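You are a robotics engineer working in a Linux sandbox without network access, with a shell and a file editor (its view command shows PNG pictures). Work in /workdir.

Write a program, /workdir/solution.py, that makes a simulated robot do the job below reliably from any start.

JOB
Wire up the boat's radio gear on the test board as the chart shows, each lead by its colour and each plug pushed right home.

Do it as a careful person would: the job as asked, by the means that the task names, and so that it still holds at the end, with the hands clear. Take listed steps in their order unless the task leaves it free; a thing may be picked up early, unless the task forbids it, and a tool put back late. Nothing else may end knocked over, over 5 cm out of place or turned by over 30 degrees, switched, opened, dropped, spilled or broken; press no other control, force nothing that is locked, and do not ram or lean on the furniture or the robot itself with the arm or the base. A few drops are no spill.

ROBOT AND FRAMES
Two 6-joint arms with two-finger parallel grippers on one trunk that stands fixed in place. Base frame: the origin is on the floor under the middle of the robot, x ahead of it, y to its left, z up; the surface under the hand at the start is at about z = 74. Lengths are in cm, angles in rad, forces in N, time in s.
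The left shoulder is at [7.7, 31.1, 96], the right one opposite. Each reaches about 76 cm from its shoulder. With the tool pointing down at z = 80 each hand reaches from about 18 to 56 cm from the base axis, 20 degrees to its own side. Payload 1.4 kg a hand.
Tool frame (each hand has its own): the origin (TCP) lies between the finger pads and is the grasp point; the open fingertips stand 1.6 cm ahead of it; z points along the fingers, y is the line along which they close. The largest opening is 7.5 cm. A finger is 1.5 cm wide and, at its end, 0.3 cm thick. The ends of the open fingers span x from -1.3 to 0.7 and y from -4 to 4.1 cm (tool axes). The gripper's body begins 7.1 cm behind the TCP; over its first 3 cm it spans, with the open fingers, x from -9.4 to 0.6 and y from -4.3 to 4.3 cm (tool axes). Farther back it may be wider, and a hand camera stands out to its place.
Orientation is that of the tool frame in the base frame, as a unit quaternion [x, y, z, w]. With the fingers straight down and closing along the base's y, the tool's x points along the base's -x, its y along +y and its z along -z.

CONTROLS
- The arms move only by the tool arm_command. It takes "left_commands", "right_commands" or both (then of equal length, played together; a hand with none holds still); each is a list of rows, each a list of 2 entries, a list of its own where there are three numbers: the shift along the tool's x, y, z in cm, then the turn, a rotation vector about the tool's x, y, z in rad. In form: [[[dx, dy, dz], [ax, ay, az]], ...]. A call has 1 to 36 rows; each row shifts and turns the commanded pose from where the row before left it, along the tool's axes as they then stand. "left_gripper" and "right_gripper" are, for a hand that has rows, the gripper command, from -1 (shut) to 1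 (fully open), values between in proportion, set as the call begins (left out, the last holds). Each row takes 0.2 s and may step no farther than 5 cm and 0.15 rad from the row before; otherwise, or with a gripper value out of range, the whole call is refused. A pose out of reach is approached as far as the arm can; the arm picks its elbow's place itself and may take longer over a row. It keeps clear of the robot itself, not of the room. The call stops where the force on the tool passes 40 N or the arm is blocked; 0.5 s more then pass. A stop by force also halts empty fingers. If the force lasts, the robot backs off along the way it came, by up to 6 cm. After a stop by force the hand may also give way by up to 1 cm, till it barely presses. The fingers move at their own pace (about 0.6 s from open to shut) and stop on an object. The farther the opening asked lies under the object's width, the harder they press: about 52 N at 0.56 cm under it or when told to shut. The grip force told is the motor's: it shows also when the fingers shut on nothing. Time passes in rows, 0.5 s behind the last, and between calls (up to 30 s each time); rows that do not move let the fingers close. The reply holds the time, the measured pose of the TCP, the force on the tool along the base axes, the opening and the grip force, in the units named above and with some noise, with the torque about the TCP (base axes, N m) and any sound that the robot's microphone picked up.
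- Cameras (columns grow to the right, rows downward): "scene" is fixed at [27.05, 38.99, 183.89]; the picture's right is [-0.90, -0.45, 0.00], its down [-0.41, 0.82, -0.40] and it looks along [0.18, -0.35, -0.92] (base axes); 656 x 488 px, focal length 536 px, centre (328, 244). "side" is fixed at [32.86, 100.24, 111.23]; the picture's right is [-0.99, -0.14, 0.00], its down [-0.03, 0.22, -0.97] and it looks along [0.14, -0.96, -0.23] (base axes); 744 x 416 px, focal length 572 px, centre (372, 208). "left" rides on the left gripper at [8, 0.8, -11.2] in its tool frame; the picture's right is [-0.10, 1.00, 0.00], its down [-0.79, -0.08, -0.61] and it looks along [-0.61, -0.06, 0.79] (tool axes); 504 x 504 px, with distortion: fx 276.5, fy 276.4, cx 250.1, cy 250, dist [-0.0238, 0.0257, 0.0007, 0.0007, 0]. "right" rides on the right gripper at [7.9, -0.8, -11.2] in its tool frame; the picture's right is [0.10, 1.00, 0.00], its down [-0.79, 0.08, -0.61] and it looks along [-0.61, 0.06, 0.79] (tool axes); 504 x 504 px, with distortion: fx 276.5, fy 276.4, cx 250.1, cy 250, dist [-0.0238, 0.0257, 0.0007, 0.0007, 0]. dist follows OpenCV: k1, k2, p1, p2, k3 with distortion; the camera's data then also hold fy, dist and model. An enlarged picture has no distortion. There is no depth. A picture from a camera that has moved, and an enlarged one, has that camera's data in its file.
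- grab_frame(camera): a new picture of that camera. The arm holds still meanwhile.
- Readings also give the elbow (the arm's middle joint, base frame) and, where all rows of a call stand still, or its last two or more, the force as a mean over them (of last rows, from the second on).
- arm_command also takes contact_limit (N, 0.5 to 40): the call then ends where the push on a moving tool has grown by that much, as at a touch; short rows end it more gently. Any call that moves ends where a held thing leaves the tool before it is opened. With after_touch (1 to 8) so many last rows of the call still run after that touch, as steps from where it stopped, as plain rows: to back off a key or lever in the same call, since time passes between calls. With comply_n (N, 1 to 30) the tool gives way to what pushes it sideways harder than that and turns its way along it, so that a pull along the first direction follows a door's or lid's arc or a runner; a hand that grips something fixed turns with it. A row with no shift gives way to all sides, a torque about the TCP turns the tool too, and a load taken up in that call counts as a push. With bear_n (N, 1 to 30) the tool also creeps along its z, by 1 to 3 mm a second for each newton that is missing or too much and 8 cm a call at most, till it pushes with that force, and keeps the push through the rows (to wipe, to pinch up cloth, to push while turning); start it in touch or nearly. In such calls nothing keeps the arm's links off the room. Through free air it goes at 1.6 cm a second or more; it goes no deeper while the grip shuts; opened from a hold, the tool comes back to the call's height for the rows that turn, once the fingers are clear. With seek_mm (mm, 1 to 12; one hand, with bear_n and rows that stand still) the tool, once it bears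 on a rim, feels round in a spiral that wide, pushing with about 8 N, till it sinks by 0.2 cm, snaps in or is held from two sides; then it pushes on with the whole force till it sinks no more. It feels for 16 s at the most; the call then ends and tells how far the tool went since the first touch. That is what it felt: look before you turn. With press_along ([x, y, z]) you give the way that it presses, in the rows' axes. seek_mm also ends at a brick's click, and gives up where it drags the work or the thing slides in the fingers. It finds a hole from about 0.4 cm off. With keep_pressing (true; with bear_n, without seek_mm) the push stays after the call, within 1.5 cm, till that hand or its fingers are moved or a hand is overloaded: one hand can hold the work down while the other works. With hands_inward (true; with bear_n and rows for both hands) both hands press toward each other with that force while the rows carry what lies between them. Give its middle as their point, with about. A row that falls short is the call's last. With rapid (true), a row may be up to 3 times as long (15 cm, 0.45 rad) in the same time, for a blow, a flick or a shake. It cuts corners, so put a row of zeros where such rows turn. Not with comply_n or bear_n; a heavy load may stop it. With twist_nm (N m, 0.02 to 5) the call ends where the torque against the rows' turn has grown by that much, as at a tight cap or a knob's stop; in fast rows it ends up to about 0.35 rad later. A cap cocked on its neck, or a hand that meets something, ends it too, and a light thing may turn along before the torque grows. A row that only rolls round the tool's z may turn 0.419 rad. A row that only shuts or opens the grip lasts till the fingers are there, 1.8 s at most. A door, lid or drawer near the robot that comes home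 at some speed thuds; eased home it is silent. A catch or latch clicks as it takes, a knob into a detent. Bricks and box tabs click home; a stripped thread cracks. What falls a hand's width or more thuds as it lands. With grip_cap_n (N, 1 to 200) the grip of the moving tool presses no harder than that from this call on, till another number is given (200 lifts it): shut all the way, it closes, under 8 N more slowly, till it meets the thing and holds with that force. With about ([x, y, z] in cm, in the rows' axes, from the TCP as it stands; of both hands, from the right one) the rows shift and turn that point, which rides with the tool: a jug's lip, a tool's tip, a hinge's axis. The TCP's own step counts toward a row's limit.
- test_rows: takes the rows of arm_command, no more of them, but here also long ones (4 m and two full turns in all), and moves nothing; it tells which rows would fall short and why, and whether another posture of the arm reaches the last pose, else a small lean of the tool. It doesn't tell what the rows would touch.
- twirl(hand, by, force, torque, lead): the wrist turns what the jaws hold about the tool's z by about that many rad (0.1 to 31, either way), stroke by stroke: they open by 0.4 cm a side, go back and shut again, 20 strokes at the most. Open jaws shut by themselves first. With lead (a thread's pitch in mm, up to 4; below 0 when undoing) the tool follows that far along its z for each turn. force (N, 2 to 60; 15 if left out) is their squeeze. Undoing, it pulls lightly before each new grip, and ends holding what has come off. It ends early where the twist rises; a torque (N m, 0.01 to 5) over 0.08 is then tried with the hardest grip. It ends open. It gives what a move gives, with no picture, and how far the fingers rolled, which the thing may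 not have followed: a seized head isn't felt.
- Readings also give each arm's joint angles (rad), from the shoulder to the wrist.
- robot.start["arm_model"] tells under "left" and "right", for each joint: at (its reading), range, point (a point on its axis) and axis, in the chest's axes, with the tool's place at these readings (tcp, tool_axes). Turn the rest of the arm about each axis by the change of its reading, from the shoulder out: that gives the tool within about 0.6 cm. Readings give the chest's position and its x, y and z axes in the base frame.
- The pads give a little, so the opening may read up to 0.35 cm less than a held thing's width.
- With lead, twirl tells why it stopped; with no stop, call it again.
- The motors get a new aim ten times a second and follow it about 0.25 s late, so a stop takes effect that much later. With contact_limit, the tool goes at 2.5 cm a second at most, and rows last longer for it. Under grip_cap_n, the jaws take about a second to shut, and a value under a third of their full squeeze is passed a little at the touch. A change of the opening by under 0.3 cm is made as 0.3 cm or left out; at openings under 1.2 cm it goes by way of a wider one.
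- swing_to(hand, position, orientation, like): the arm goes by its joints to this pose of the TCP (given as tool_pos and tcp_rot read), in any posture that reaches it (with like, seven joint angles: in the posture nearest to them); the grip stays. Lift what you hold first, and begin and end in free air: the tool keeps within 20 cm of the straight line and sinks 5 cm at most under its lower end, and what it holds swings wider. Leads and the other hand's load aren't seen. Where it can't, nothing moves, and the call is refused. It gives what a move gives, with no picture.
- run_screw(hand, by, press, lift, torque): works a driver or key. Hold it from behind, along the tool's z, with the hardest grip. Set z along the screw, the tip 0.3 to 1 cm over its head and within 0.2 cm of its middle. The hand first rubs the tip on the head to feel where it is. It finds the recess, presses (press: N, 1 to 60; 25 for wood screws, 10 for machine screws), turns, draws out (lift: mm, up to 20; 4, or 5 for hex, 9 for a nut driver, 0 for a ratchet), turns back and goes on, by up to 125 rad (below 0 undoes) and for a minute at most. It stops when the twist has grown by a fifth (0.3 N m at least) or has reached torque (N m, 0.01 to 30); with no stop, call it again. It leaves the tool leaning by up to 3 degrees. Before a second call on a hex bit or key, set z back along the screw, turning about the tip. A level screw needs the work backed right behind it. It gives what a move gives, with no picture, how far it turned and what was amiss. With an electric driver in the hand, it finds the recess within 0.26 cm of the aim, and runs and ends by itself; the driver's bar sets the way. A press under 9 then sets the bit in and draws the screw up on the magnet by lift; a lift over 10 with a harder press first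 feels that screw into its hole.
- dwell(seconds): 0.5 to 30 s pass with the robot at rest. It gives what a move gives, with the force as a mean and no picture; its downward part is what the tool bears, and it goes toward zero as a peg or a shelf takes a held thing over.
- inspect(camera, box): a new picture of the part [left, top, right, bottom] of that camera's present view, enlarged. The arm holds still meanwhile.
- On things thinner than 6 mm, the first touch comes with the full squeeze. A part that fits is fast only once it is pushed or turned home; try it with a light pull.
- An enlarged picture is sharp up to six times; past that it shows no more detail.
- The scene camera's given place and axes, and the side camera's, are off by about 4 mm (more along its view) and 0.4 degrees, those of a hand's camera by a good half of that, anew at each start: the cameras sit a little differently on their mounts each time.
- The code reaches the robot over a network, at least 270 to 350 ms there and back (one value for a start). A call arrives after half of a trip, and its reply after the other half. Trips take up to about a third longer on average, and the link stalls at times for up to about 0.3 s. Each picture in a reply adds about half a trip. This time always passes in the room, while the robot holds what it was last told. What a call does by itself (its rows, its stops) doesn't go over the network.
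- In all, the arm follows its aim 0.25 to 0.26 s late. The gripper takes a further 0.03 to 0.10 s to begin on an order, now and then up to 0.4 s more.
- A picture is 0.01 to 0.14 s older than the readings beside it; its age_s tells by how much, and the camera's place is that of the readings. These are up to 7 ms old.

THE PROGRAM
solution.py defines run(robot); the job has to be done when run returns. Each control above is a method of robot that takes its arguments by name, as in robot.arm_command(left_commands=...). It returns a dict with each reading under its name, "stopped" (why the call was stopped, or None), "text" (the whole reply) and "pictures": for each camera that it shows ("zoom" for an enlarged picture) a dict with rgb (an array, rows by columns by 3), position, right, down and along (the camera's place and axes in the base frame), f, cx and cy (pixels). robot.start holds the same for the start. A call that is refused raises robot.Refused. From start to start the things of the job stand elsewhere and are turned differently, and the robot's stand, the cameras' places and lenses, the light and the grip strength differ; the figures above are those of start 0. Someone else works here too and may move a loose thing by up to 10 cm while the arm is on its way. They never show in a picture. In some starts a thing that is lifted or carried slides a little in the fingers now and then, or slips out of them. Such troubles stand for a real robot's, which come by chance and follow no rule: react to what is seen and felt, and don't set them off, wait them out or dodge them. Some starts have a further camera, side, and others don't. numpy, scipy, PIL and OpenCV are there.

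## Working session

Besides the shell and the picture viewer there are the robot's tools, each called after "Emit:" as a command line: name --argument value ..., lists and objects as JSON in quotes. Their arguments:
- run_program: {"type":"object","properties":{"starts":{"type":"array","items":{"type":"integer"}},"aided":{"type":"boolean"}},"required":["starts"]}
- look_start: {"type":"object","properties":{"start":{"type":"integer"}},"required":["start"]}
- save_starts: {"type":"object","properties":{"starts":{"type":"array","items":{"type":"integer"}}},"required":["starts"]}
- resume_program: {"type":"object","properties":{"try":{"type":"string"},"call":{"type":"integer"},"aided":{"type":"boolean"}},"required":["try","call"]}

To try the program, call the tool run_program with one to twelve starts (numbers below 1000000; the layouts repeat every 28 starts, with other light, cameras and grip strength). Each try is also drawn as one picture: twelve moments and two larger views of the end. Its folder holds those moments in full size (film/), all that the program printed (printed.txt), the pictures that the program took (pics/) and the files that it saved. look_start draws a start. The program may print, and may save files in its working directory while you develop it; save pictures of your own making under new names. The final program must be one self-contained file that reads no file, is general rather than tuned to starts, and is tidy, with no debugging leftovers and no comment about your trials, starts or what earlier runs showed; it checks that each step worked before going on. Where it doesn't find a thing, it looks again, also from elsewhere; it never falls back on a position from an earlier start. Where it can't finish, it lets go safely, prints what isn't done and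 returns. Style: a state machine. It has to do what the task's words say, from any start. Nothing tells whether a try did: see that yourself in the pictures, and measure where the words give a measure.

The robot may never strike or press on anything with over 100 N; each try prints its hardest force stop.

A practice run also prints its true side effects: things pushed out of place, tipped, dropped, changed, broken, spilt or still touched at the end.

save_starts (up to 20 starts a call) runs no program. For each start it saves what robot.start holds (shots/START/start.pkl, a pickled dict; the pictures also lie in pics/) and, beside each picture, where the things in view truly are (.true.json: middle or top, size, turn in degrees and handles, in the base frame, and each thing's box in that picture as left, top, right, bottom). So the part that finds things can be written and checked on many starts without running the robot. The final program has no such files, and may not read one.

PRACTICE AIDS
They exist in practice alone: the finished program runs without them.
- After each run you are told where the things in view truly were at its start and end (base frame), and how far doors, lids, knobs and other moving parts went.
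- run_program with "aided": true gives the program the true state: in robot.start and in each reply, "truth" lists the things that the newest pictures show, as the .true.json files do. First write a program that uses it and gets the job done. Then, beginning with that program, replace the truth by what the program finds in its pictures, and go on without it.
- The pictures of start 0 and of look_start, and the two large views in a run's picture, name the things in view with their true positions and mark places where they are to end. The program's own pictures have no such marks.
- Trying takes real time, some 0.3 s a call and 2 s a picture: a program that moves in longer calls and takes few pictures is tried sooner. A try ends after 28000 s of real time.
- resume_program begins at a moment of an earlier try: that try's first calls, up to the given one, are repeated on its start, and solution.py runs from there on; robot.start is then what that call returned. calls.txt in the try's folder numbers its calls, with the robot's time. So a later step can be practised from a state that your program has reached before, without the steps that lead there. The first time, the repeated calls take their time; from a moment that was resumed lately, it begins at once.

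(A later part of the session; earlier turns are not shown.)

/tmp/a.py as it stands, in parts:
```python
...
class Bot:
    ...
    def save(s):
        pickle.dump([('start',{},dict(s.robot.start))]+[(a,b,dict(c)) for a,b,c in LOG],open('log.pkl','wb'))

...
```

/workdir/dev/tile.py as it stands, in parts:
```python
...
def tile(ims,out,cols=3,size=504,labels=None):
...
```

```bash
cd /workdir; cat dev/base.py dev/vis0.py dev/arm0.py
```

```text
import numpy as np, pickle, cv2, time
from scipy.spatial.transform import Rotation as Rot
np.set_printoptions(precision=3,suppress=True,linewidth=200)
LOG=[]
def ori(yaw,pitch):
    """tool pointing down, leaning forward by pitch, heading yaw"""
    R0=np.diag([-1.,1,-1])
    return Rot.from_euler('z',yaw).as_matrix()@Rot.from_euler('y',-pitch).as_matrix()@R0
def pose(r,h): return np.array(r[h+'_tool_pos'],float),Rot.from_quat(r[h+'_tcp_rot']).as_matrix()
def rows(p,R,p1,R1,step=3.,turn=.12,n=None):
    rv=Rot.from_matrix(R.T@R1).as_rotvec()
    n=n or int(max(1,np.ceil(np.linalg.norm(p1-p)/step),np.ceil(np.linalg.norm(rv)/turn)))
    out=[];dR=Rot.from_rotvec(rv/n).as_matrix()
    for i in range(n):
        out.append([(R.T@(p1-p)/n).tolist(),(rv/n).tolist()]);R=R@dR
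    return out
class Bot:
    def __init__(s,robot):
        s.robot=robot;s.r=robot.start;s.cmd={h:pose(s.r,h) for h in('left','right')}
    def call(s,name,**k):
        t=time.time();r=getattr(s.robot,name)(**k);dt=time.time()-t
        LOG.append((name,k,r))
        if 'left_tool_pos' in r: s.r=r
        print('##',len(LOG),name,{a:(b if 'commands' not in a else len(b)) for a,b in k.items()},'real %.1f'%dt,'t',r.get('time_s'),'pics',list(r.get('pictures',{})),'stopped',r.get('stopped'))
        return r
    def go(s,h,p,R,frommeas=False,step=3.,turn=.12,extra=3,**k):
        p=np.array(p,float);p0,R0=pose(s.r,h) if frommeas else s.cmd[h]
        rw=rows(p0,R0,p,R,step,turn)+[[[0,0,0],[0,0,0]]]*extra
        r=s.call('arm_command',**{h+'_commands':rw},**k);s.cmd[h]=(p,R)
        q,Q=pose(r,h);print('   want',p,'err',q-p,'rot',np.degrees(Rot.from_matrix(Q@R.T).as_rotvec()),'F',r[h+'_contact_force'],'w',r[h+'_grip_width'],r[h+'_grasp_force'])
        return r
    def save(s):
        pickle.dump([('start',{},dict(s.robot.start))]+[(a,b,dict(c)) for a,b,c in LOG],open('log.pkl','wb'))

def proj(c,P):
    d=np.array(P,float)-c['position'];z=d@c['along']
    return np.stack([c['cx']+c['f']*(d@c['right'])/z,c['cy']+c['f']*(d@c['down'])/z],-1)
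def camof(b,h):
    c=dict(b.robot.start['pictures'][h]);p0,R0=pose(b.robot.start,h);p,R=pose(b.r,h);M=R@R0.T
    c['position']=p+M@(c['position']-p0)
    for k in('right','down','along'):c[k]=M@c[k]
    return c
def zoomat(b,cam,P,half):
    c=camof(b,cam) if cam in('left','right') else b.robot.start['pictures'][cam]
    H,W=c['rgb'].shape[:2];u,v=proj(c,P);u=np.clip(u,half,W-half);v=np.clip(v,half,H-half)
    return b.call('inspect',camera=cam,box=[int(u-half),int(v-half),int(u+half),int(v+half)])
def settle(b,h,p,R,n=3,tol=.08):
    p=np.array(p,float)
    for i in range(n):
        q,Q=pose(b.r,h);e=p-q
        if np.linalg.norm(e)<tol: break
        cp,cR=b.cmd[h]
        b.go(h,cp+e,R@Q.T@cR,extra=3);q,Q=pose(b.r,h);print('      resid',q-p,np.degrees(Rot.from_matrix(Q@R.T).as_rotvec()))
from scipy.ndimage import map_coordinates
from scipy.optimize import least_squares
UP=np.array([0,0,1.])
def unit(v): return v/np.linalg.norm(v,axis=-1,keepdims=True)
def heading(yaw,rise=0.): return np.array([np.cos(yaw)*np.cos(rise),np.sin(yaw)*np.cos(rise),np.sin(rise)])
class View:
    def __init__(s,p):
        s.rgb=p['rgb'];s.img=cv2.GaussianBlur(p['rgb'].astype(np.float32),(0,0),.7)
        s.pos=np.array(p['position'],float);s.R=np.stack([p['right'],p['down'],p['along']],1);s.f=p['f'];s.c=np.array([p['cx'],p['cy']])-.5
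    def project(s,P):
        d=(P-s.pos)@s.R;return s.c+s.f*d[...,:2]/d[...,2:]
    def ray(s,uv):
        uv=np.asarray(uv,float);return np.concatenate([(uv-s.c)/s.f,np.ones(uv.shape[:-1]+(1,))],-1)@s.R.T
    def sample(s,uv):
        return cv2.remap(s.img,uv[...,0].astype('f4'),uv[...,1].astype('f4'),cv2.INTER_LINEAR,borderMode=cv2.BORDER_REPLICATE)
def tint(rgb,col):
    r,g,b=np.moveaxis(np.log(rgb+6),-1,0)
    return {'yellow':np.minimum(g-b-.25,(.85-(r-g))*3),'red':np.minimum(r-g,r-b)-.2,'green':np.minimum(g-r+.15,g-b),'blue':np.minimum(b-r+.25,(b-g+.15)*1.5)}[col]
def find_edges(v,uv,n,reach,value,floor):
    t=np.arange(-reach-4,reach+4.1,.5);rgb=v.sample(uv[:,None]+t[None,:,None]*n[:,None]);a=value(rgb)
    k=4;step=a[:,:-2*k]-a[:,2*k:];step=step[:,4:-4];tt=t[k+4:-k-4]
    i=np.argmax(step*(1-.3*(tt/reach)**2),1);r=np.arange(len(uv));ok=step[r,i]>floor
    g=np.linalg.norm(np.gradient(rgb,axis=1),axis=2);j=i[:,None]+k+4+np.arange(-6,7);g=g[r[:,None],j]
    w=np.clip(g-.5*g.max(1,keepdims=True),0,None)+1e-9;off=(w*t[j]).sum(1)/w.sum(1)
    q=uv+off[:,None]*n;ok&=(q>3).all(1)&(q<np.array(v.img.shape[1::-1])-4).all(1)
    return q,ok
def plug_axes(x):
    d=heading(x[3],x[4]);a=unit(np.cross(UP,d));return np.stack([d,a,np.cross(d,a)])
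def plug_outline(v,x):
    A=plug_axes(x);c=A@(v.pos-x[:3]);rho=np.hypot(c[1],c[2]);p0=np.arctan2(c[2],c[1]);P=[];Q=[]
    def pt(s,r,ph): s,r,ph=np.broadcast_arrays(s,r,ph);return np.stack([s,r*np.cos(p0+ph),r*np.sin(p0+ph)],-1)
    for s0,r0,s1,r1,n in((-.1,.6,-2.55,.6,14),(-2.85,.397,-3.5,.295,4)):
        k=(r1-r0)/(s1-s0);ph=np.arccos(np.clip((r0+k*(c[0]-s0))/rho,-1,1));s=np.linspace(s0,s1,n);r=r0+k*(s-s0)
        for sg in(1,-1): P.append(pt(s,r,sg*ph));Q.append(pt(s,r+.02,sg*ph))
    ph=np.arccos(min(1,.6/rho))
    for s,r,out in((0,.6,1),(-2.65,.585,-1)):
        a=np.linspace(ph,2*np.pi-ph,22)[1:-1] if (c[0]-s)*out>0 else np.linspace(-ph,ph,22)[1:-1]
        P.append(pt(s,r,a));Q.append(pt(s+.02*out,r,a))
    out=[]
    for p,q in zip(P,Q):
        uv=v.project(x[:3]+p@A);t=unit(np.gradient(uv,axis=0));n=np.stack([t[:,1],-t[:,0]],1)
        n*=np.sign(((v.project(x[:3]+q@A)-uv)*n).sum(1))[:,None];out.append((p,uv,n))
    return [np.vstack(o) for o in zip(*out)]
def fit_plug(v,x0,col,sig,reaches=(.3,.15,.07,.04),held=False):
    x=np.array(x0,float);scale=v.f/np.linalg.norm(x[:3]-v.pos);los=unit(x[:3]-v.pos)
    for reach in reaches:
        P,uv,n=plug_outline(v,x);q,ok=find_edges(v,uv,n,max(3,round(reach*scale)),lambda c:np.clip(tint(c,col),.1,1.),.18)
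        if held: ok&=(abs(P[:,1])<.45)|(P[:,0]<-2.5)
        def res(y):
            e=((v.project(y[:3]+P[ok]@plug_axes(y))-q[ok])*n[ok]).sum(1);s=max(1.2,reach*scale/3)
            return np.r_[np.sign(e)*np.sqrt(np.log1p((e/s)**2))*s/1.5,(y-x0)/sig,held*((y-x0)[:3]@los)/.03]
        x=least_squares(res,x).x
    e=((v.project(x[:3]+P@plug_axes(x))-q)*n).sum(1)
    return x,ok&(abs(e)<max(1.2,.025*scale)),q,ok
def fit_ring(v,P0,yaw,reaches=(.25,.12,.05,.04)):
    x=np.array(P0,float);scale=v.f/np.linalg.norm(x-v.pos);t=np.linspace(0,2*np.pi,72,endpoint=False)
    C=.611*(np.outer(np.cos(t),heading(yaw+np.pi/2))+np.outer(np.sin(t),UP))
    for reach in reaches:
        uv=v.project(x+C);n=unit(uv-v.project(x));q,ok=find_edges(v,uv,n,max(3,round(reach*scale)),lambda c:np.log(c.min(-1)+8),.2)
        def res(y):
            e=((v.project(y+C[ok])-q[ok])*n[ok]).sum(1);s=max(.7,reach*scale/4)
            return np.r_[np.sign(e)*np.sqrt(np.log1p((e/s)**2))*s,(y-P0)/1.]
        x=least_squares(res,x).x
    e=((v.project(x+C)-q)*n).sum(1)
    return x,ok&(abs(e)<1),q,ok
def find_ring(v,P0,yaw,span=1.8):
    k=20;l=heading(yaw+np.pi/2);g=np.arange(-span-1,span+1,1/k);Y,Z=np.meshgrid(g,g)
    im=np.log(v.sample(v.project(P0+Y[...,None]*l+Z[...,None]*UP)).min(-1)+8)
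    t=np.arange(-.85,.851,1/k);r=np.hypot(*np.meshgrid(t,t));T=((r<.61)&(r>.33)).astype('f4')
    m=cv2.matchTemplate(im,T,cv2.TM_CCOEFF_NORMED);i,j=np.unravel_index(m.argmax(),m.shape)
    return P0+l*(g[j]+.85)+UP*(g[i]+.85),m.max()
def draw(o,q,good,ok):
    for p,g,k in zip(q,good,ok):
        if k: cv2.circle(o,tuple(int(a) for a in p*16),24,(0,255,0) if g else (255,0,255),-1,cv2.LINE_AA,4)
LO=np.array([-2.583,-1.536,0.035,-1.536,0.035,-2.059]);HI=np.array([3.019,2.059,3.054,1.536,3.107,2.059])
KP=np.array([80,80,80,10,10,10.])*100
def ik(h,p,R):
    s=1 if h=='left' else -1
    W=p-4.4*R[:,0]-16.63*R[:,2]-[6,30*s,96]
    b=np.arctan2(W[1],W[0]);er=np.array([np.cos(b),np.sin(b),0]);el=np.array([-er[1],er[0],0])
    z=R[:,2];lat=z@el;u=(z-lat*el)/np.sqrt(1-lat**2)
    J=W-7.4*u;r=J@er-2;hh=J[2];d=np.hypot(r,hh);L1,L2=26.4,25.224
    c=(d*d-L1*L1-L2*L2)/(2*L1*L2)
    if abs(c)>1: return None
    e=np.arccos(c);q2=np.arctan2(r,hh)-np.arctan2(L2*np.sin(e),L1+L2*c);q3=e+np.arctan2(6,24.5)
    q4=np.arctan2(u@er,u[2])%(2*np.pi)-q2-q3
    x0=np.cross(el,u)
    q6=np.arctan2(np.cross(x0,R[:,0])@z,x0@R[:,0])
    return np.array([-s*b,q2,q3,q4,np.arccos(-s*lat),-s*q6])
def fk(h,q):
    s=1 if h=='left' else -1
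    b=-s*q[0];er=np.array([np.cos(b),np.sin(b),0]);el=np.array([-er[1],er[0],0])
    lk=lambda a:np.sin(a)*er+np.array([0,0,np.cos(a)])
    u=lk(q[1]+q[2]+q[3]);W=np.array([6,30*s,96])+2*er+26.4*lk(q[1])+25.224*lk(q[1]+q[2]-np.arctan2(6,24.5))+7.4*u
    z=np.sin(q[4])*u-s*np.cos(q[4])*el;x0=np.cross(el,u);x=np.cos(q[5])*x0-s*np.sin(q[5])*np.cross(z,x0)
    return W+4.4*x+16.63*z,np.stack([x,np.cross(z,x),z],1)
def jac(h,q,pt):
    f=lambda q:(lambda p,R:p+R@pt)(*fk(h,q))
    return np.stack([(f(q+1e-5*e)-f(q))/1e-5 for e in np.eye(6)],1)
def joints(r,h): return np.array(r[h+'_joint angles'])[[0,1,3,4,5,6]]
```

```bash
cd /workdir; cat dev/ins4.py dev/col1.py dev/layouts.py dev/tile.py
```

```text
import io,contextlib
def quiet(f,*a,**k):
    with contextlib.redirect_stdout(io.StringIO()): return f(*a,**k)
def extra(r): return r['text'].split('time_s')[0],r['text'].split('chest axes')[1].split('\n')[1:-1],[(k,v) for k,v in r.items() if 'sound' in k or 'hear' in k]
def run(robot):
    b=Bot(robot);D=np.radians;h='right';a=D(4);n=heading(a);l=heading(a+np.pi/2);B=np.stack([n,l,UP])
    hold=np.array([-1.33,0,2.28]);dh=np.array([-np.cos(D(35)),0,np.sin(D(35))])
    S=np.array([49.05,-37.75,77.46])
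    def look():
        nonlocal S
        r=quiet(b.call,'inspect',camera=h,box=[208,186,292,270]);v=View(r['pictures']['zoom']);p,R=pose(b.r,h);d=R@dh
        x,good,q,ok=fit_plug(v,np.r_[p+R@hold,np.arctan2(d[1],d[0]),np.arcsin(d[2])],'yellow',np.array([.5,.5,.5,.2,.1]),held=True)
        P,sc=find_ring(v,S,a,.8);s,g2,q2,ok2=fit_ring(v,P,a)
        if g2.sum()>44: S=s
        d=heading(x[3],x[4]);tip=x[:3]+d*1.0
        print(len(LOG),'  plug in tool',R.T@(x[:3]-p),np.degrees(x[3:]),good.sum(),'ring',s,round(sc,2),g2.sum(),'tip-ring',B@(tip-S))
        return R.T@(tip-p),R.T@d
    def scene():
        r=quiet(b.call,'inspect',camera='scene',box=[435,255,485,290]);print(len(LOG),[(t['centre'],t['yaw'],t.get('tilt')) for t in r.get('truth',[]) if t['name'] in('yellow plug','radio test board')])
    # hold
    g='left';P=np.array([49.8,-14.9,80.7]);Rg=ori(D(-45),D(52));ft=np.array([0,0,1.6])
    b.go(g,[38,5,92],ori(D(-30),D(40)),left_gripper=-1)
    b.go(g,P-Rg@ft+UP*3,Rg);settle(b,g,P-Rg@ft+UP*3,Rg,1)
    r=b.go(g,b.cmd[g][0]-UP*5,b.cmd[g][1],step=.4,contact_limit=5);print(extra(r));b.cmd[g]=pose(r,g)
    q=ik(g,*b.cmd[g])
    for f in(8,16,24):
        r=b.go(g,*fk(g,q+jac(g,q,ft).T@(-UP*f)/KP),step=1.5,turn=.05);print(f,pose(r,g)[0]+pose(r,g)[1]@ft,extra(r))
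    b.call('grab_frame',camera='scene')
    tip,d=look();p,R=pose(b.r,h)
    R=Rot.align_vectors([n],[R@d])[0].as_matrix()@R
    def where(): p,Q=pose(b.r,h);return B@(p+Q@tip-S)
    off=np.zeros(6)
    def goq(q,**k): return quiet(b.go,h,*fk(h,q),**k)
    def goal(e): return ik(h,S+np.array(e)@B-R@tip,R)
    for i in range(3):
        goq(goal([-3,0,.2])+off,step=1,extra=0);goq(goal([-1.4,0,.2])+off,step=.4,extra=2);off+=goal([-1.4,0,.2])-ik(h,*pose(b.r,h));print('pass',where(),off)
    tip,d=look();scene()
    for g in(-.8,-.3,.1,.5):
        goq(goal([g,0,.2])+off,step=.2,extra=2);print(g,where(),b.r[h+'_contact_force'])
    look();scene()
    for f in(2,4,6,8,10,12,14,16,18,20,22):
        q=goal([min(1.3,where()[0]+.1),0,.2]);goq(q+off+jac(h,q,tip).T@(n*f-UP*f*.15)/KP,step=.4,extra=2);r=b.r
        print(f,where(),r[h+'_contact_force'],r['left_contact_force'],np.degrees(Rot.from_matrix(pose(r,h)[1]@R.T).as_rotvec()),extra(r))
        if f%4==0: scene()
        if 'click' in r['text'] or where()[0]>2: print(r['text']);break
    look();scene()
    b.save()
def run(robot):
    b=Bot(robot);D=np.radians;Z=[[0,0,0],[0,0,0]]
    b.call('arm_command',left_commands=[Z],right_commands=[Z],left_gripper=-1,right_gripper=-1)
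    def swing(h,p,R):
        q=ik(h,np.array(p,float),R)
        r=b.call('swing_to',hand=h,position=list(map(float,p)),orientation=Rot.from_matrix(R).as_quat().tolist(),like=np.insert(q,2,0).tolist());b.cmd[h]=(np.array(p,float),R)
        print('   err',pose(r,h)[0]-p,joints(r,h)-q)
    for h,y in(('left',14),('right',-24)): swing(h,[31,y,101],ori(0,D(5)))
    for h in('left','right'): b.call('grab_frame',camera=h)
    b.go("left",[38,30,101],ori(0,D(15)));b.call('grab_frame',camera='left')
    b.go('right',[36,-8,100],ori(D(10),D(15)));b.call('grab_frame',camera='right')
    b.save()
import json,glob,numpy as np
def things(s):
    T={}
    for f in glob.glob(f'/workdir/shots/{s}/pics/*.true.json'):
        j=json.load(open(f)); j=j if isinstance(j,list) else j.get('things',j)
        for t in j: T[(t['name'],tuple(t['centre']))]=t
    return list(T.values())
if __name__=='__main__':
  np.set_printoptions(precision=1,suppress=True,linewidth=220)
  for s in range(28):
    T=things(s)
    b=[t for t in T if t['name']=='radio test board']
    if not b: print(s,'no board');continue
    b=b[0];a=np.radians(b['yaw']+90)
    M=np.array([[np.cos(a),np.sin(a)],[-np.sin(a),np.cos(a)]]);o=np.array(b['centre'][:2])-5*M[0]
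    out=f'{s:2d} o={o} yaw={b["yaw"]+90:3.0f} '
    for c in('blue','yellow','green','red'):
        P=sorted([(M@(np.array(t['centre'][:2])-o)).tolist()+[(t['yaw']+90-np.degrees(a)+180)%360-180] for t in T if t['name']==c+' plug'],key=lambda p:-p[1] if c in('blue','yellow') else p[0])
        out+=c[0]+':'+''.join('(%.1f,%.0f,%.0f)'%tuple(p) for p in P)+' '
    for t in T:
        if t['name'] in('scrap tray',) or 'boat' in t['name'] or 'hull' in t['name']: out+=f' {t["name"][:5]}{M@(np.array(t["centre"][:2])-o)}'
    print(out)
import sys,pickle,numpy as np,cv2
from PIL import Image
def tile(ims,out,cols=3,size=504,labels=None):
    L=[]
    for i,im in enumerate(ims):
        im=np.ascontiguousarray(im)
        k=size/max(im.shape[:2]); im=cv2.resize(im,None,fx=k,fy=k,interpolation=cv2.INTER_AREA if k<1 else cv2.INTER_CUBIC)
        c=np.zeros((size,size,3),np.uint8);c[:im.shape[0],:im.shape[1]]=im[:size,:size]
        if labels: cv2.putText(c,str(labels[i]),(4,18),0,.6,(255,255,0),2)
        L.append(c)
    while len(L)%cols: L.append(L[0]*0)
    Image.fromarray(np.vstack([np.hstack(L[i:i+cols]) for i in range(0,len(L),cols)])).save(out)
if __name__=='__main__':
    log=pickle.load(open(sys.argv[1]+'/log.pkl','rb'))
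    sel=[int(x) for x in sys.argv[2:]]
    ims=[];lab=[]
    for i,(n,k,r) in enumerate(log):
        if i==0 or (sel and i not in sel): continue
        for c,p in r.get('pictures',{}).items(): ims.append(p['rgb']);lab.append(f'{i} {k.get("camera")}')
    tile(ims,'v/t.png',4 if len(ims)>6 else 3,labels=lab)
```

```bash
cd /workdir; python dev/layouts.py; python - <<'E'
import sys,pickle,glob
sys.path.insert(0,'dev')
from tile import tile
ims=[];lab=[]
for d in ['runs/015_start1','runs/016_start22','runs/016_start30']:
    log=pickle.load(open(d+'/log.pkl','rb'))
    for i in (4,5):
        for c,p in log[i][2]['pictures'].items(): ims.append(p['rgb']);lab.append(d[-7:]+c)
    ims.append(log[0][2]['pictures']['scene']['rgb']);lab.append('scene')
tile(ims,'v/t.png',3,504,lab)
print(log[4][2].keys()); print({k:v for k,v in log[4][2]['pictures']['left'].items() if k!='rgb'}); print(log[4][2]['truth'])
E
```

```text
 0 o=[50.9 -3. ] yaw=  7 b:(-3.3,21,82)(-8.2,-15,-98) y:(-9.0,24,77)(-17.9,-16,-103) g:(-10.3,30,168)(25.4,22,-13) r:(-16.9,-27,161)(17.4,-38,-19)  scrap[-7.  45.2]
1 no board
 2 o=[ 48.1 -15.9] yaw=  2 b:(-21.2,14,115)(-10.8,-19,-99) y:(-11.8,21,107)(-18.8,-16,-55) g:(-6.4,33,171)(29.8,28,-9) r:(-13.1,-38,-172)(22.6,-33,8)  scrap[-13.1  42.4]
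3 no board
 4 o=[ 47.4 -10.3] yaw=  1 b:(-9.2,19,87)(-11.1,-17,-93) y:(-15.3,15,88)(-16.9,-26,-92) g:(-11.4,30,178)(25.2,29,-2) r:(-12.0,-25,177)(24.0,-27,-3)  scrap[-13.2  41.5]
 5 o=[50.4 -4.6] yaw= -3 b:(-14.7,13,93)(-13.0,-24,-87) y:(-6.6,24,90)(-6.7,-17,-90) g:(-18.7,27,-176)(17.9,30,4) r:(-9.9,-30,-171)(25.7,-24,9)  scrap[-19.   39.7]
 6 o=[ 52.2 -15. ] yaw=  9 b:(-7.0,13,81)(-12.7,-24,-99) y:(-6.6,22,73)(-18.7,-17,-107) g:(-5.6,29,176)(30.8,27,-4) r:(-22.7,-33,-178)  scrap[-7.1 42.6]
7 no board
 8 o=[47. -6.] yaw=-10 b:(-20.9,16,102)(-5.7,-17,-69) y:(-19.4,23,109)(-11.2,-17,-72) g:(-14.0,24,-167)(21.6,32,13) r:(-6.2,-33,-168)(29.2,-26,12)  scrap[-20.6  39.1]
9 no board
10 o=[48.6 -5.7] yaw= -7 b:(-13.2,9,103)(-5.1,-27,-77) y:(-18.4,13,93)(-16.6,-28,-87) g:(-22.8,30,-180)(13.8,30,0) r:(-15.0,-36,-172)(20.7,-31,8)  scrap[-20.1  39.5] launc[-8.4 55.1]
11 o=[45.8 -5.9] yaw= -3 b:(-9.0,25,96)(-5.2,-12,-84) y:(-17.6,16,90)(-17.2,-25,-90) g:(-18.1,31,-178)(18.5,32,2) r:(-13.3,-35,-168)(22.1,-28,12)  scrap[-14.5  41.2]
12 o=[45.5 -7.4] yaw= -8 b:(-10.1,19,97)(-5.9,-17,-83) y:(-15.8,21,96)(-11.8,-20,-84) g:(-13.3,30,178)(23.3,29,-2) r:(-8.5,-32,-180)(27.6,-32,0)  scrap[-18.   41.3]
13 no board
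14 no board
15 o=[48.5  2.4] yaw= -6 b:(-14.0,12,106)(-3.9,-23,-74) y:(-20.4,15,93)(-18.0,-26,-87) g:(-21.8,33,-177)(14.8,35,3) r:(-12.1,-32,179)(24.0,-33,-1)  scrap[-19.5  41.8]
16 o=[48.5 -1.1] yaw= -6 b:(-7.8,19,93)(-5.7,-18,-87) y:(-11.6,17,89)(-12.3,-24,-91) g:(-10.5,26,-173)(25.8,30,7) r:(-8.0,-31,-167)(27.0,-22,14)  scrap[-14.4  40.8]
17 o=[46.9 -3.7] yaw= -4 b:(-5.6,13,88)(-6.6,-23,-92) y:(-14.7,13,90)(-14.5,-29,-90) g:(-14.9,29,175)(21.6,26,-5) r:(-5.9,-30,172)(29.9,-35,-8)  scrap[-16.1  38.6]
18 o=[48.5 -1.3] yaw= -2 b:(-11.9,17,96)(-8.3,-20,-84) y:(-11.4,24,101)(-3.3,-16,-79) g:(-20.2,27,-172)(16.1,33,8) r:(-15.4,-36,-173)(20.4,-31,7)  scrap[-16.5  41.8]
19 o=[49.4 -4.1] yaw=  0 b:(-6.2,21,89)(-6.7,-16,-91) y:(-14.5,16,87)(-16.7,-25,-93) g:(-6.6,32,179) r:(-6.1,-31,177)  scrap[-10.9  40.1]
20 o=[ 49.9 -14.8] yaw=  7 b:(-3.5,25,83)(-8.0,-11,-97) y:(-13.0,21,95)(-9.7,-20,-85) g:(-10.7,29,178)(25.8,28,-2) r:(-10.9,-35,-177)(25.2,-33,3)  scrap[-6.4 41.9]
21 o=[45.2 -7.1] yaw= -7 b:(-11.3,21,101)(-4.4,-15,-79) y:(-17.7,18,95)(-14.1,-23,-85) g:(-19.5,31,-174)(16.9,35,6) r:(-5.8,-29,-167)(29.4,-21,13)  scrap[-16.9  41.3]
22 no board
23 o=[ 47.9 -15. ] yaw=  4 b:(-3.8,16,84)(-7.9,-20,-96) y:(-8.8,16,82)(-14.8,-25,-98) g:(-9.4,32,174)(27.0,28,-6) r:(-15.2,-30,-178)(21.0,-29,2)  scrap[-6.5 41.6]
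24 no board
25 o=[49.4  0.8] yaw= -1 b:(-14.4,6,103)(-6.2,-30,-77) y:(-14.9,26,90)(-14.9,-15,-90) g:(-6.6,24,-179)(30.0,25,1) r:(-15.7,-33,173)(20.2,-38,-7)  scrap[-16.6  39.9]
26 o=[ 46.  -11.5] yaw= -1 b:(-4.4,16,89)(-5.2,-21,-91) y:(-12.8,23,83)(-17.7,-18,-97) g:(-4.1,35,174) r:(-16.0,-31,173)(19.9,-36,-7)  scrap[-13.2  42.3]
27 o=[48.8 -5. ] yaw= -6 b:(-14.5,10,109)(-3.9,-26,-73) y:(-12.5,20,88)(-13.6,-21,-92) g:(-19.7,25,-171)(16.4,30,9) r:(-14.7,-30,-178)(21.5,-28,2)  scrap[-19.5  39.2]
dict_keys(['stopped', 'text', 'taken', 'truth', 'pictures'])
{'position': array([ 22.57,  14.33, 111.47]), 'right': array([ 0.0753,  0.9972, -0.007 ]), 'down': array([ 0.7258, -0.0501,  0.6861]), 'along': array([ 0.6837, -0.0568, -0.7275]), 'f': 276.5, 'cx': 250.1, 'cy': 250.0, 'fy': 276.4, 'dist': array([-0.0238,  0.0257,  0.0007,  0.0007,  0.    ]), 'model': 'radial', 'age_s': 0.036}
[{'name': 'green lead', 'centre': [58.7, 15.1, 74.2], 'corners': [[42.8, 17.0, 74.6], [42.8, 17.0, 74.6], [74.6, 13.3, 74.6], [74.6, 13.3, 74.6]], 'top_z': 74.6}, {'name': 'green plug', 'centre': [40.5, 17.2, 74.6], 'size': [1.2, 1.2, 5.0], 'yaw': 83.0, 'tilt': 90, 'foot_top_z': [74.0, 75.3]}, {'name': 'green plug', 'centre': [76.9, 13.0, 74.6], 'size': [1.2, 1.2, 5.0], 'yaw': -97.0, 'tilt': 90, 'foot_top_z': [74.0, 75.3]}, {'name': 'blue lead', 'centre': [34.9, -18.2, 74.3], 'corners': [[27.5, -4.3, 74.6], [27.5, -4.3, 74.6], [38.3, -32.8, 74.6], [38.3, -32.8, 74.6]], 'top_z': 74.6}, {'name': 'blue plug', 'centre': [26.4, -2.3, 74.6], 'size': [1.2, 1.2, 5.0], 'yaw': 27.0, 'tilt': 90, 'foot_top_z': [73.9, 75.3]}, {'name': 'blue plug', 'centre': [38.0, -35.1, 74.6], 'size': [1.2, 1.2, 5.0], 'yaw': 173.0, 'tilt': 90, 'foot_top_z': [73.9, 75.3]}, {'name': 'yellow lead', 'centre': [31.5, -14.1, 74.2], 'corners':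 [[36.2, 2.7, 74.6], [27.3, -28.4, 74.3], [28.7, -30.6, 74.6], [36.2, 2.7, 74.6]], 'top_z': 74.6}, {'name': 'yellow plug', 'centre': [35.6, 4.7, 74.6], 'size': [1.2, 1.2, 4.6], 'yaw': 19.0, 'tilt': 90, 'foot_top_z': [73.9, 75.3]}, {'name': 'yellow plug', 'centre': [29.9, -32.3, 74.6], 'size': [1.2, 1.2, 4.6], 'yaw': -143.0, 'tilt': 90, 'foot_top_z': [74.0, 75.3]}, {'name': 'red lead', 'centre': [54.0, -51.2, 74.2], 'corners': [[69.8, -48.4, 74.6], [38.3, -54.2, 74.6], [38.3, -54.2, 74.6], [69.8, -48.4, 74.6]], 'top_z': 74.6}, {'name': 'red plug', 'centre': [36.3, -54.5, 74.6], 'size': [1.2, 1.2, 4.6], 'yaw': 100.0, 'tilt': 90, 'foot_top_z': [73.9, 75.3]}, {'name': 'red plug', 'centre': [71.8, -48.1, 74.6], 'size': [1.2, 1.2, 4.6], 'yaw': -80.0, 'tilt': 90, 'foot_top_z': [73.9, 75.3]}, {'name': 'scrap tray', 'centre': [33.5, 26.0, 75.4], 'size': [12.0, 9.0, 2.8], 'yaw': -90.0, 'tilt': 0, 'foot_top_z': [74.0, 76.8]}, {'name': 'radio test board', 'centre': [53.1, -15.7, 80.2], 'size': [53.0, 10.1, 12.5], 'yaw': -88.0, 'tilt': 0, 'foot_top_z': [74.0, 86.5]}, {'name': 'launch hull', 'centre': [47.0, 40.0, 79.0], 'size': [38.0, 12.0, 10.0], 'yaw': -90.0, 'tilt': 0, 'foot_top_z': [74.0, 84.0]}, {'name': 'motor clamp', 'centre': [31.8, 42.0, 74.5], 'size': [8.0, 2.0, 1.0], 'yaw': -95.0, 'tilt': 0, 'foot_top_z': [74.0, 75.0]}]
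```

View /workdir/v/t.png

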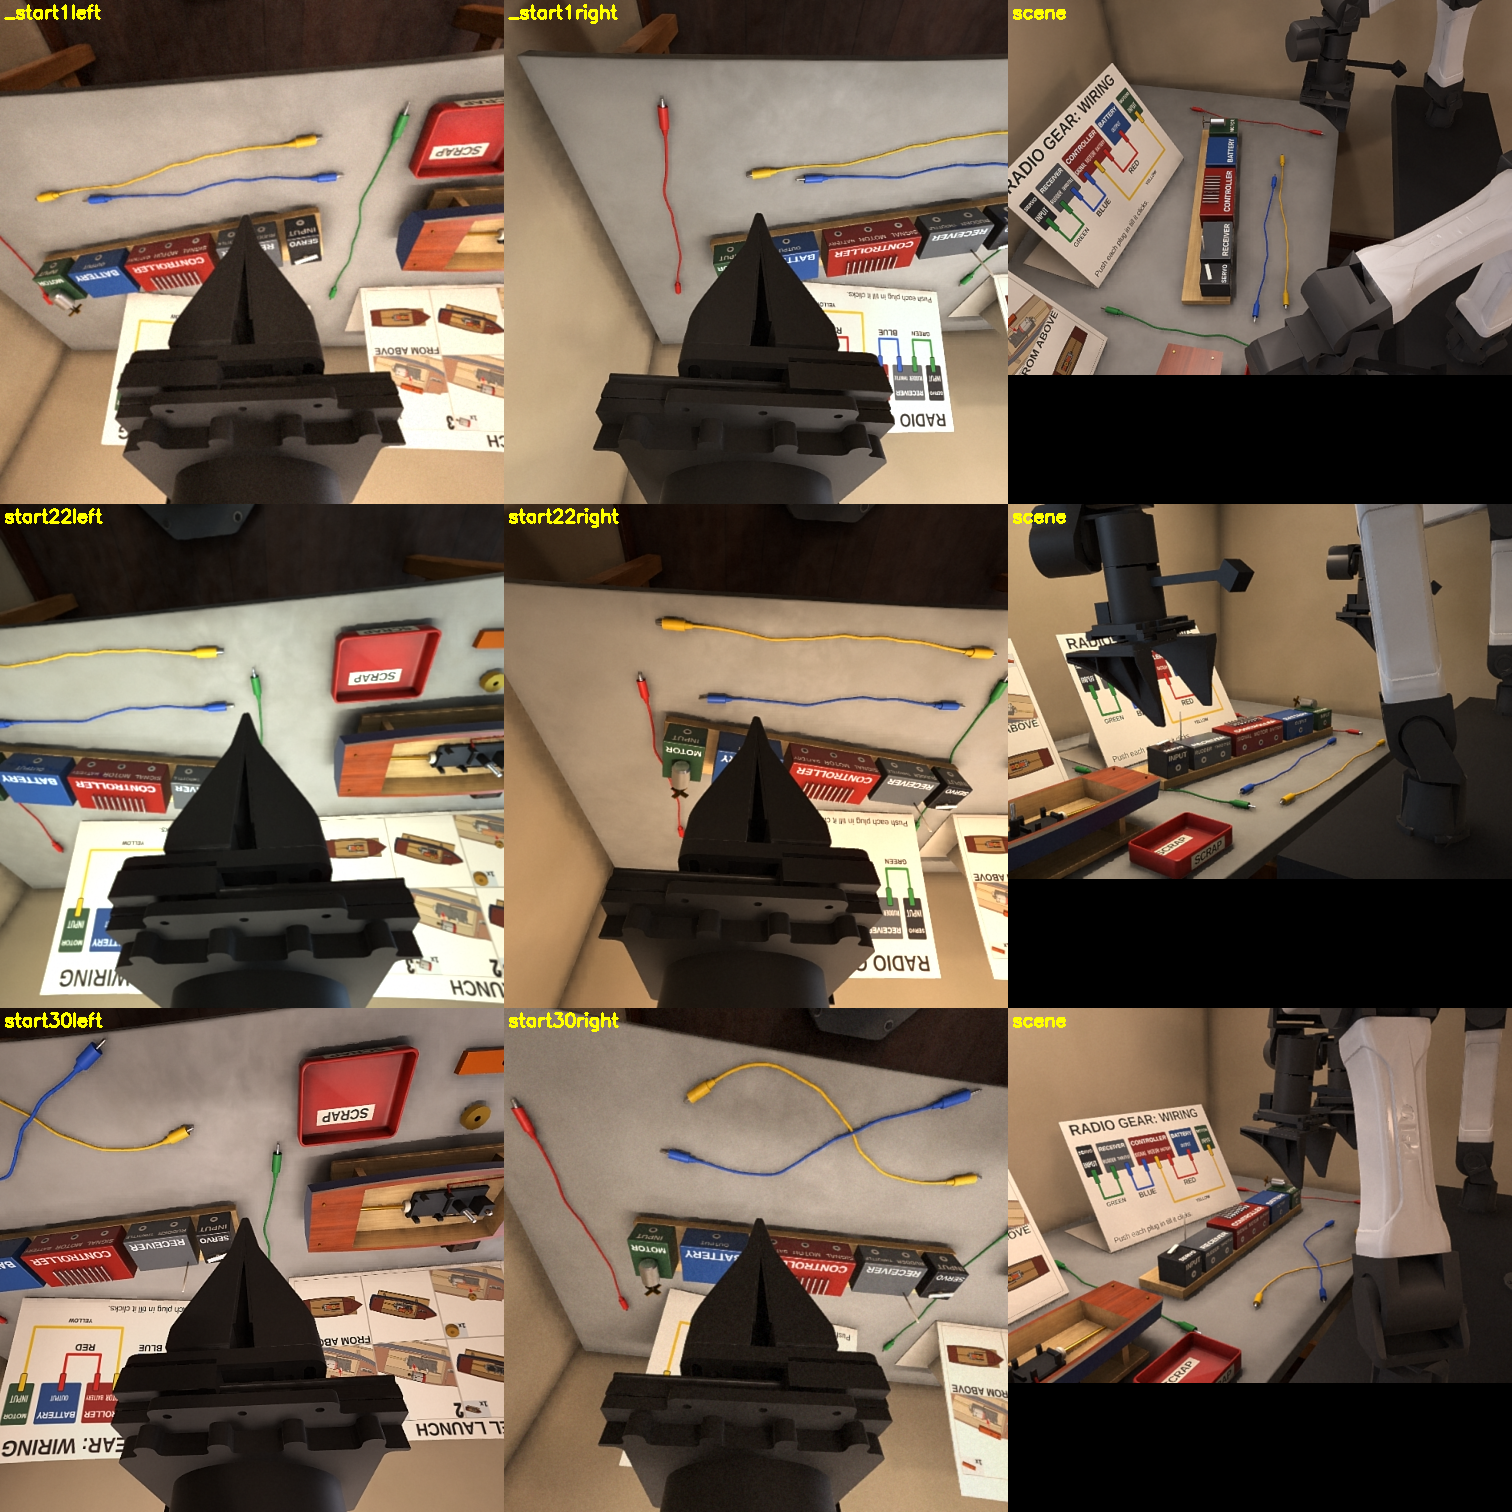

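```bash
cd /workdir; cat > dev/data.py <<'E'
import pickle,glob,numpy as np
def load(d): return pickle.load(open(glob.glob(f'/workdir/runs/{d}*')[0]+'/log.pkl','rb'))
RUNS=['015_start1']+['016_start%d'%s for s in(22,30,36,37,42,48)]
def truth(log):
    T={}
    for n,k,r in log:
        for t in r.get('truth',[]) or []: T[(t['name'],tuple(t['centre']))]=t
    return list(T.values())
def board(T):
    b=[t for t in T if t['name']=='radio test board'][0];a=np.radians(b['yaw']+90)
    return np.r_[np.array(b['centre'][:2])-5*np.array([np.cos(a),np.sin(a)]),a]
def views(d):
    log=load(d);last=log[0][2];out=[]
    for i,(n,k,r) in enumerate(log):
        if 'left_tool_pos' in r: last=r
        if n in('grab_frame','inspect') and k['camera'] in('left','right'): out.append((i,k['camera'],list(r['pictures'].values())[0],last))
    return out,truth(log)
E
python - <<'E'
import sys;sys.path.insert(0,'dev')
from data import *;from tile import tile
V,T=views('004_start0');print([(i,h,p['f'],p['rgb'].shape) for i,h,p,r in V])
tile([p['rgb'] for i,h,p,r in V][:9],'v/t.png',3,504,[i for i,h,p,r in V])
for s in (0,2,4):
    S=pickle.load(open(f'shots/{s}/start.pkl','rb'));print({k:v for k,v in S['pictures']['left'].items() if k in('f','cx','cy','fy','dist','model')},S['pictures']['left']['rgb'].shape)
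E
```

```text
[(2, 'right', 276.5, (504, 504, 3)), (3, 'right', 1123.5, (504, 504, 3)), (4, 'right', 1115.5, (504, 504, 3)), (5, 'right', 1114.1, (504, 504, 3)), (6, 'right', 1116.9, (504, 504, 3)), (8, 'right', 276.5, (504, 504, 3)), (9, 'right', 1112.6, (504, 504, 3)), (10, 'right', 1114.1, (504, 504, 3)), (11, 'right', 1114.8, (504, 504, 3)), (12, 'right', 1116.2, (504, 504, 3)), (14, 'right', 1533.2, (504, 504, 3)), (15, 'right', 1258.5, (504, 504, 3)), (18, 'left', 276.5, (504, 504, 3)), (19, 'left', 1112.6, (504, 504, 3)), (20, 'left', 1112.6, (504, 504, 3)), (21, 'left', 1113.3, (504, 504, 3)), (22, 'left', 1114.8, (504, 504, 3)), (25, 'left', 276.5, (504, 504, 3))]
{'f': 276.5, 'cx': 250.1, 'cy': 250.0, 'fy': 276.4, 'dist': array([-0.0238,  0.0257,  0.0007,  0.0007,  0.    ]), 'model': 'radial'} (504, 504, 3)
{'f': 276.5, 'cx': 250.1, 'cy': 250.0, 'fy': 276.4, 'dist': array([-0.0238,  0.0257,  0.0007,  0.0007,  0.    ]), 'model': 'radial'} (504, 504, 3)
{'f': 276.5, 'cx': 250.1, 'cy': 250.0, 'fy': 276.4, 'dist': array([-0.0238,  0.0257,  0.0007,  0.0007,  0.    ]), 'model': 'radial'} (504, 504, 3)
```

View /workdir/v/t.png

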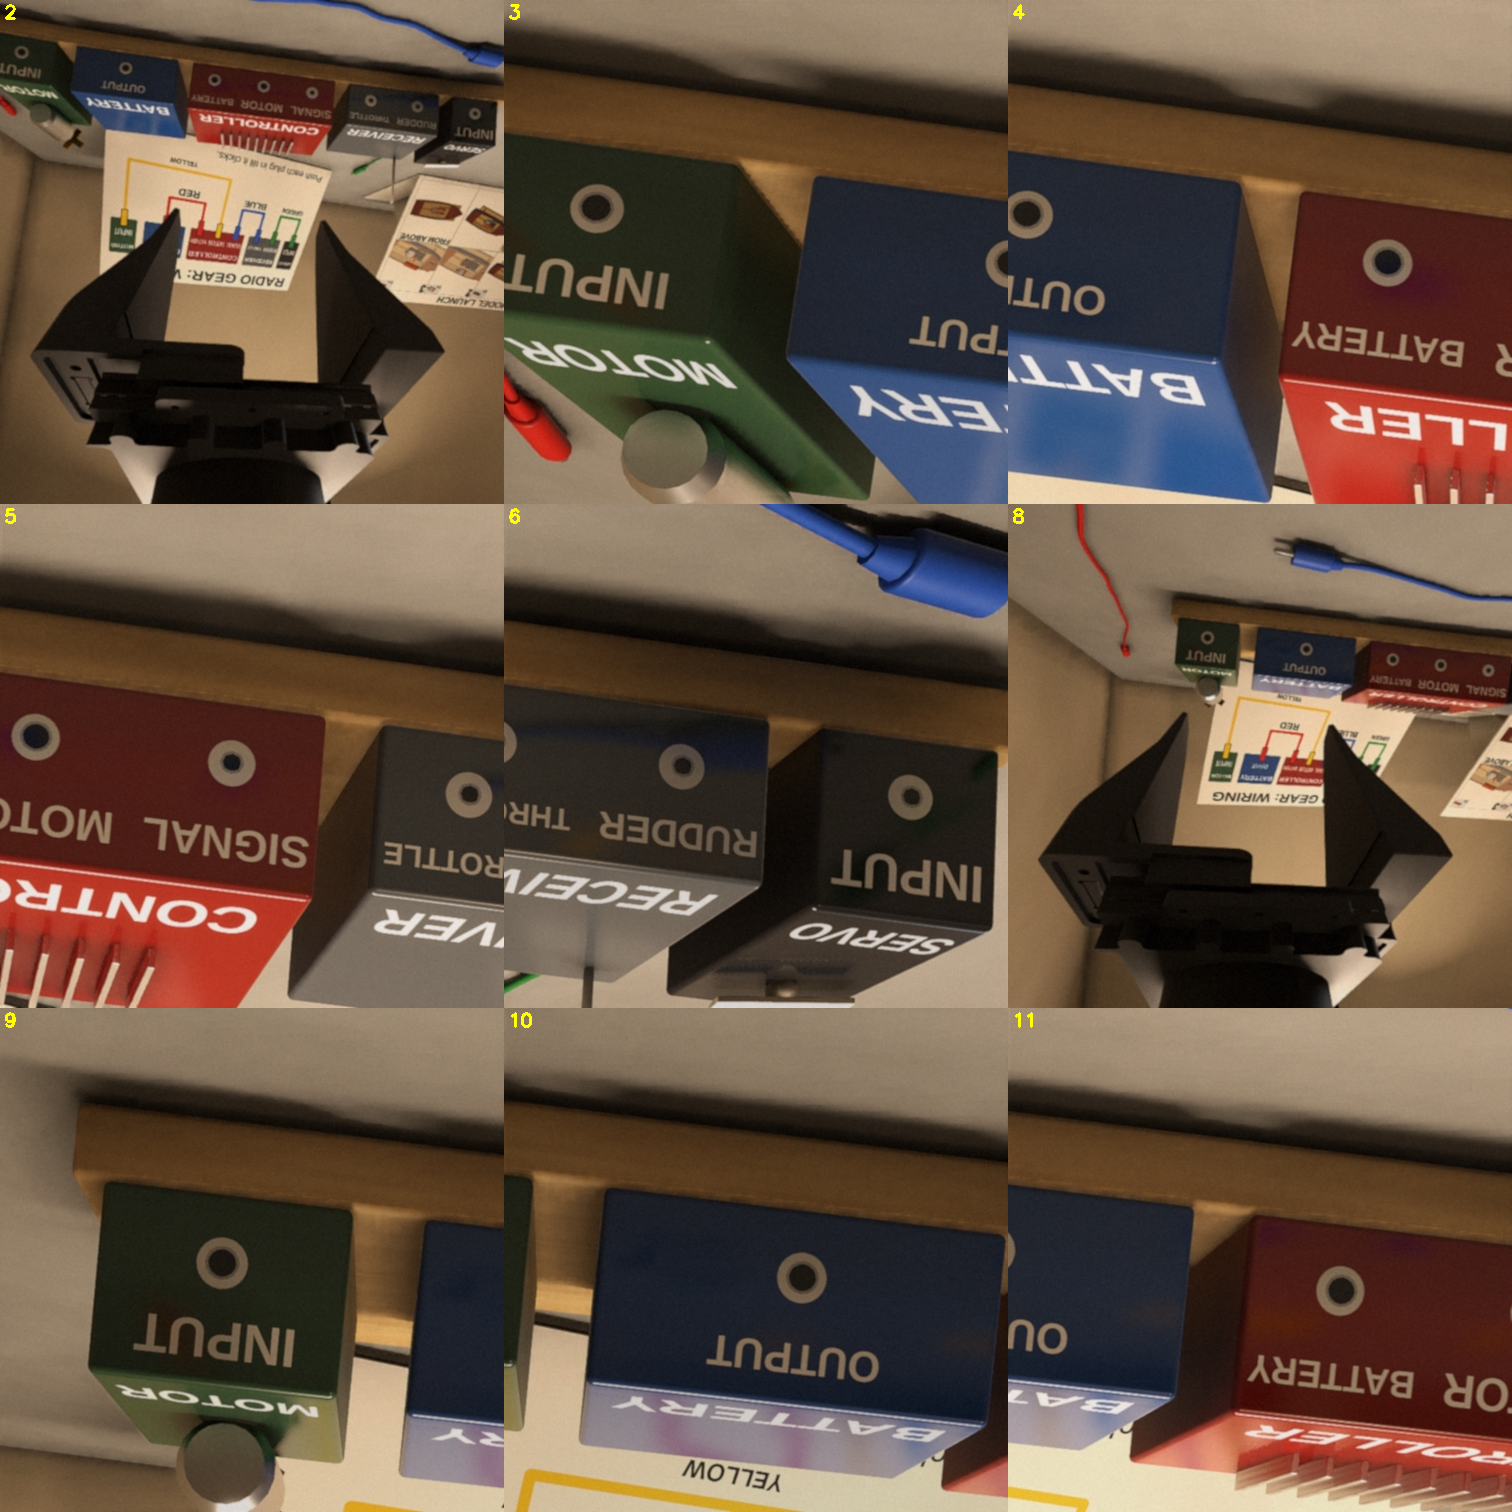

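```bash
cd /workdir; cat > dev/vis1.py <<'E'
import numpy as np, cv2
from scipy.spatial.transform import Rotation
from scipy.optimize import least_squares
np.set_printoptions(precision=2,suppress=True,linewidth=200)
UP=np.array([0,0,1.]);TABLE=74.
def unit(v): return v/np.linalg.norm(v,axis=-1,keepdims=True)
def turn(v): return Rotation.from_rotvec(v).as_matrix()
def heading(yaw,rise=0.): return np.array([np.cos(yaw)*np.cos(rise),np.sin(yaw)*np.cos(rise),np.sin(rise)])
class View:
    def __init__(s,p):
        rgb=p['rgb'];s.f=p['f'];s.c=np.array([p['cx'],p['cy']])-.5
        if p.get('dist') is not None and np.any(p['dist']):
            K=np.array([[s.f,0,s.c[0]],[0,p['fy'],s.c[1]],[0,0,1]]);K2=K.copy();K2[1,1]=s.f
            rgb=cv2.remap(rgb,*cv2.initUndistortRectifyMap(K,np.array(p['dist']),None,K2,rgb.shape[1::-1],cv2.CV_32FC1),cv2.INTER_LINEAR,borderMode=cv2.BORDER_REPLICATE)
        s.rgb=rgb;s.img=cv2.GaussianBlur(rgb.astype('f4'),(0,0),.6)
        s.pos=np.array(p['position'],float);s.R=np.stack([p['right'],p['down'],p['along']],1)
    def project(s,P):
        d=(P-s.pos)@s.R;return s.c+s.f*d[...,:2]/np.maximum(d[...,2:],.1)
    def ray(s,uv):
        uv=np.asarray(uv,float);return np.concatenate([(uv-s.c)/s.f,np.ones(uv.shape[:-1]+(1,))],-1)@s.R.T
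def sample(img,uv,border=cv2.BORDER_REPLICATE):
    return cv2.remap(img,uv[...,0].astype('f4'),uv[...,1].astype('f4'),cv2.INTER_LINEAR,borderMode=border)
def features(v):
    L=np.log(v.img+6);F=np.stack([L.mean(-1),L[...,0]-L[...,1],L[...,2]-L[...,1]],-1)
    top=F[:200:3,::3].reshape(-1,3);top=top[(top[:,0]>np.percentile(top[:,0],55))]
    return F-np.median(top,0)
E
python - <<'E'
import sys;sys.path.insert(0,'dev')
from data import *;from tile import tile;from vis1 import *
ims=[]
for d in RUNS[:6]:
    V,T=views(d)
    v=View(V[1][2]);F=features(v)
    im=np.clip(128+np.stack([F[...,0]*60,F[...,1]*110,F[...,2]*110],-1),0,255).astype('u1')
    L=np.log(v.img+6);w=np.exp(np.median(L[40:180].reshape(-1,3),0))
    ims.append(np.hstack([np.clip((v.img+6)/w*170,0,255).astype('u1')[:330],np.repeat(im[:330,:,1:2],3,2),np.repeat(im[:330,:,2:3],3,2)]))
from PIL import Image
Image.fromarray(np.vstack(ims[:4])).save('v/t.png')
E
```

```text
(no output)
```

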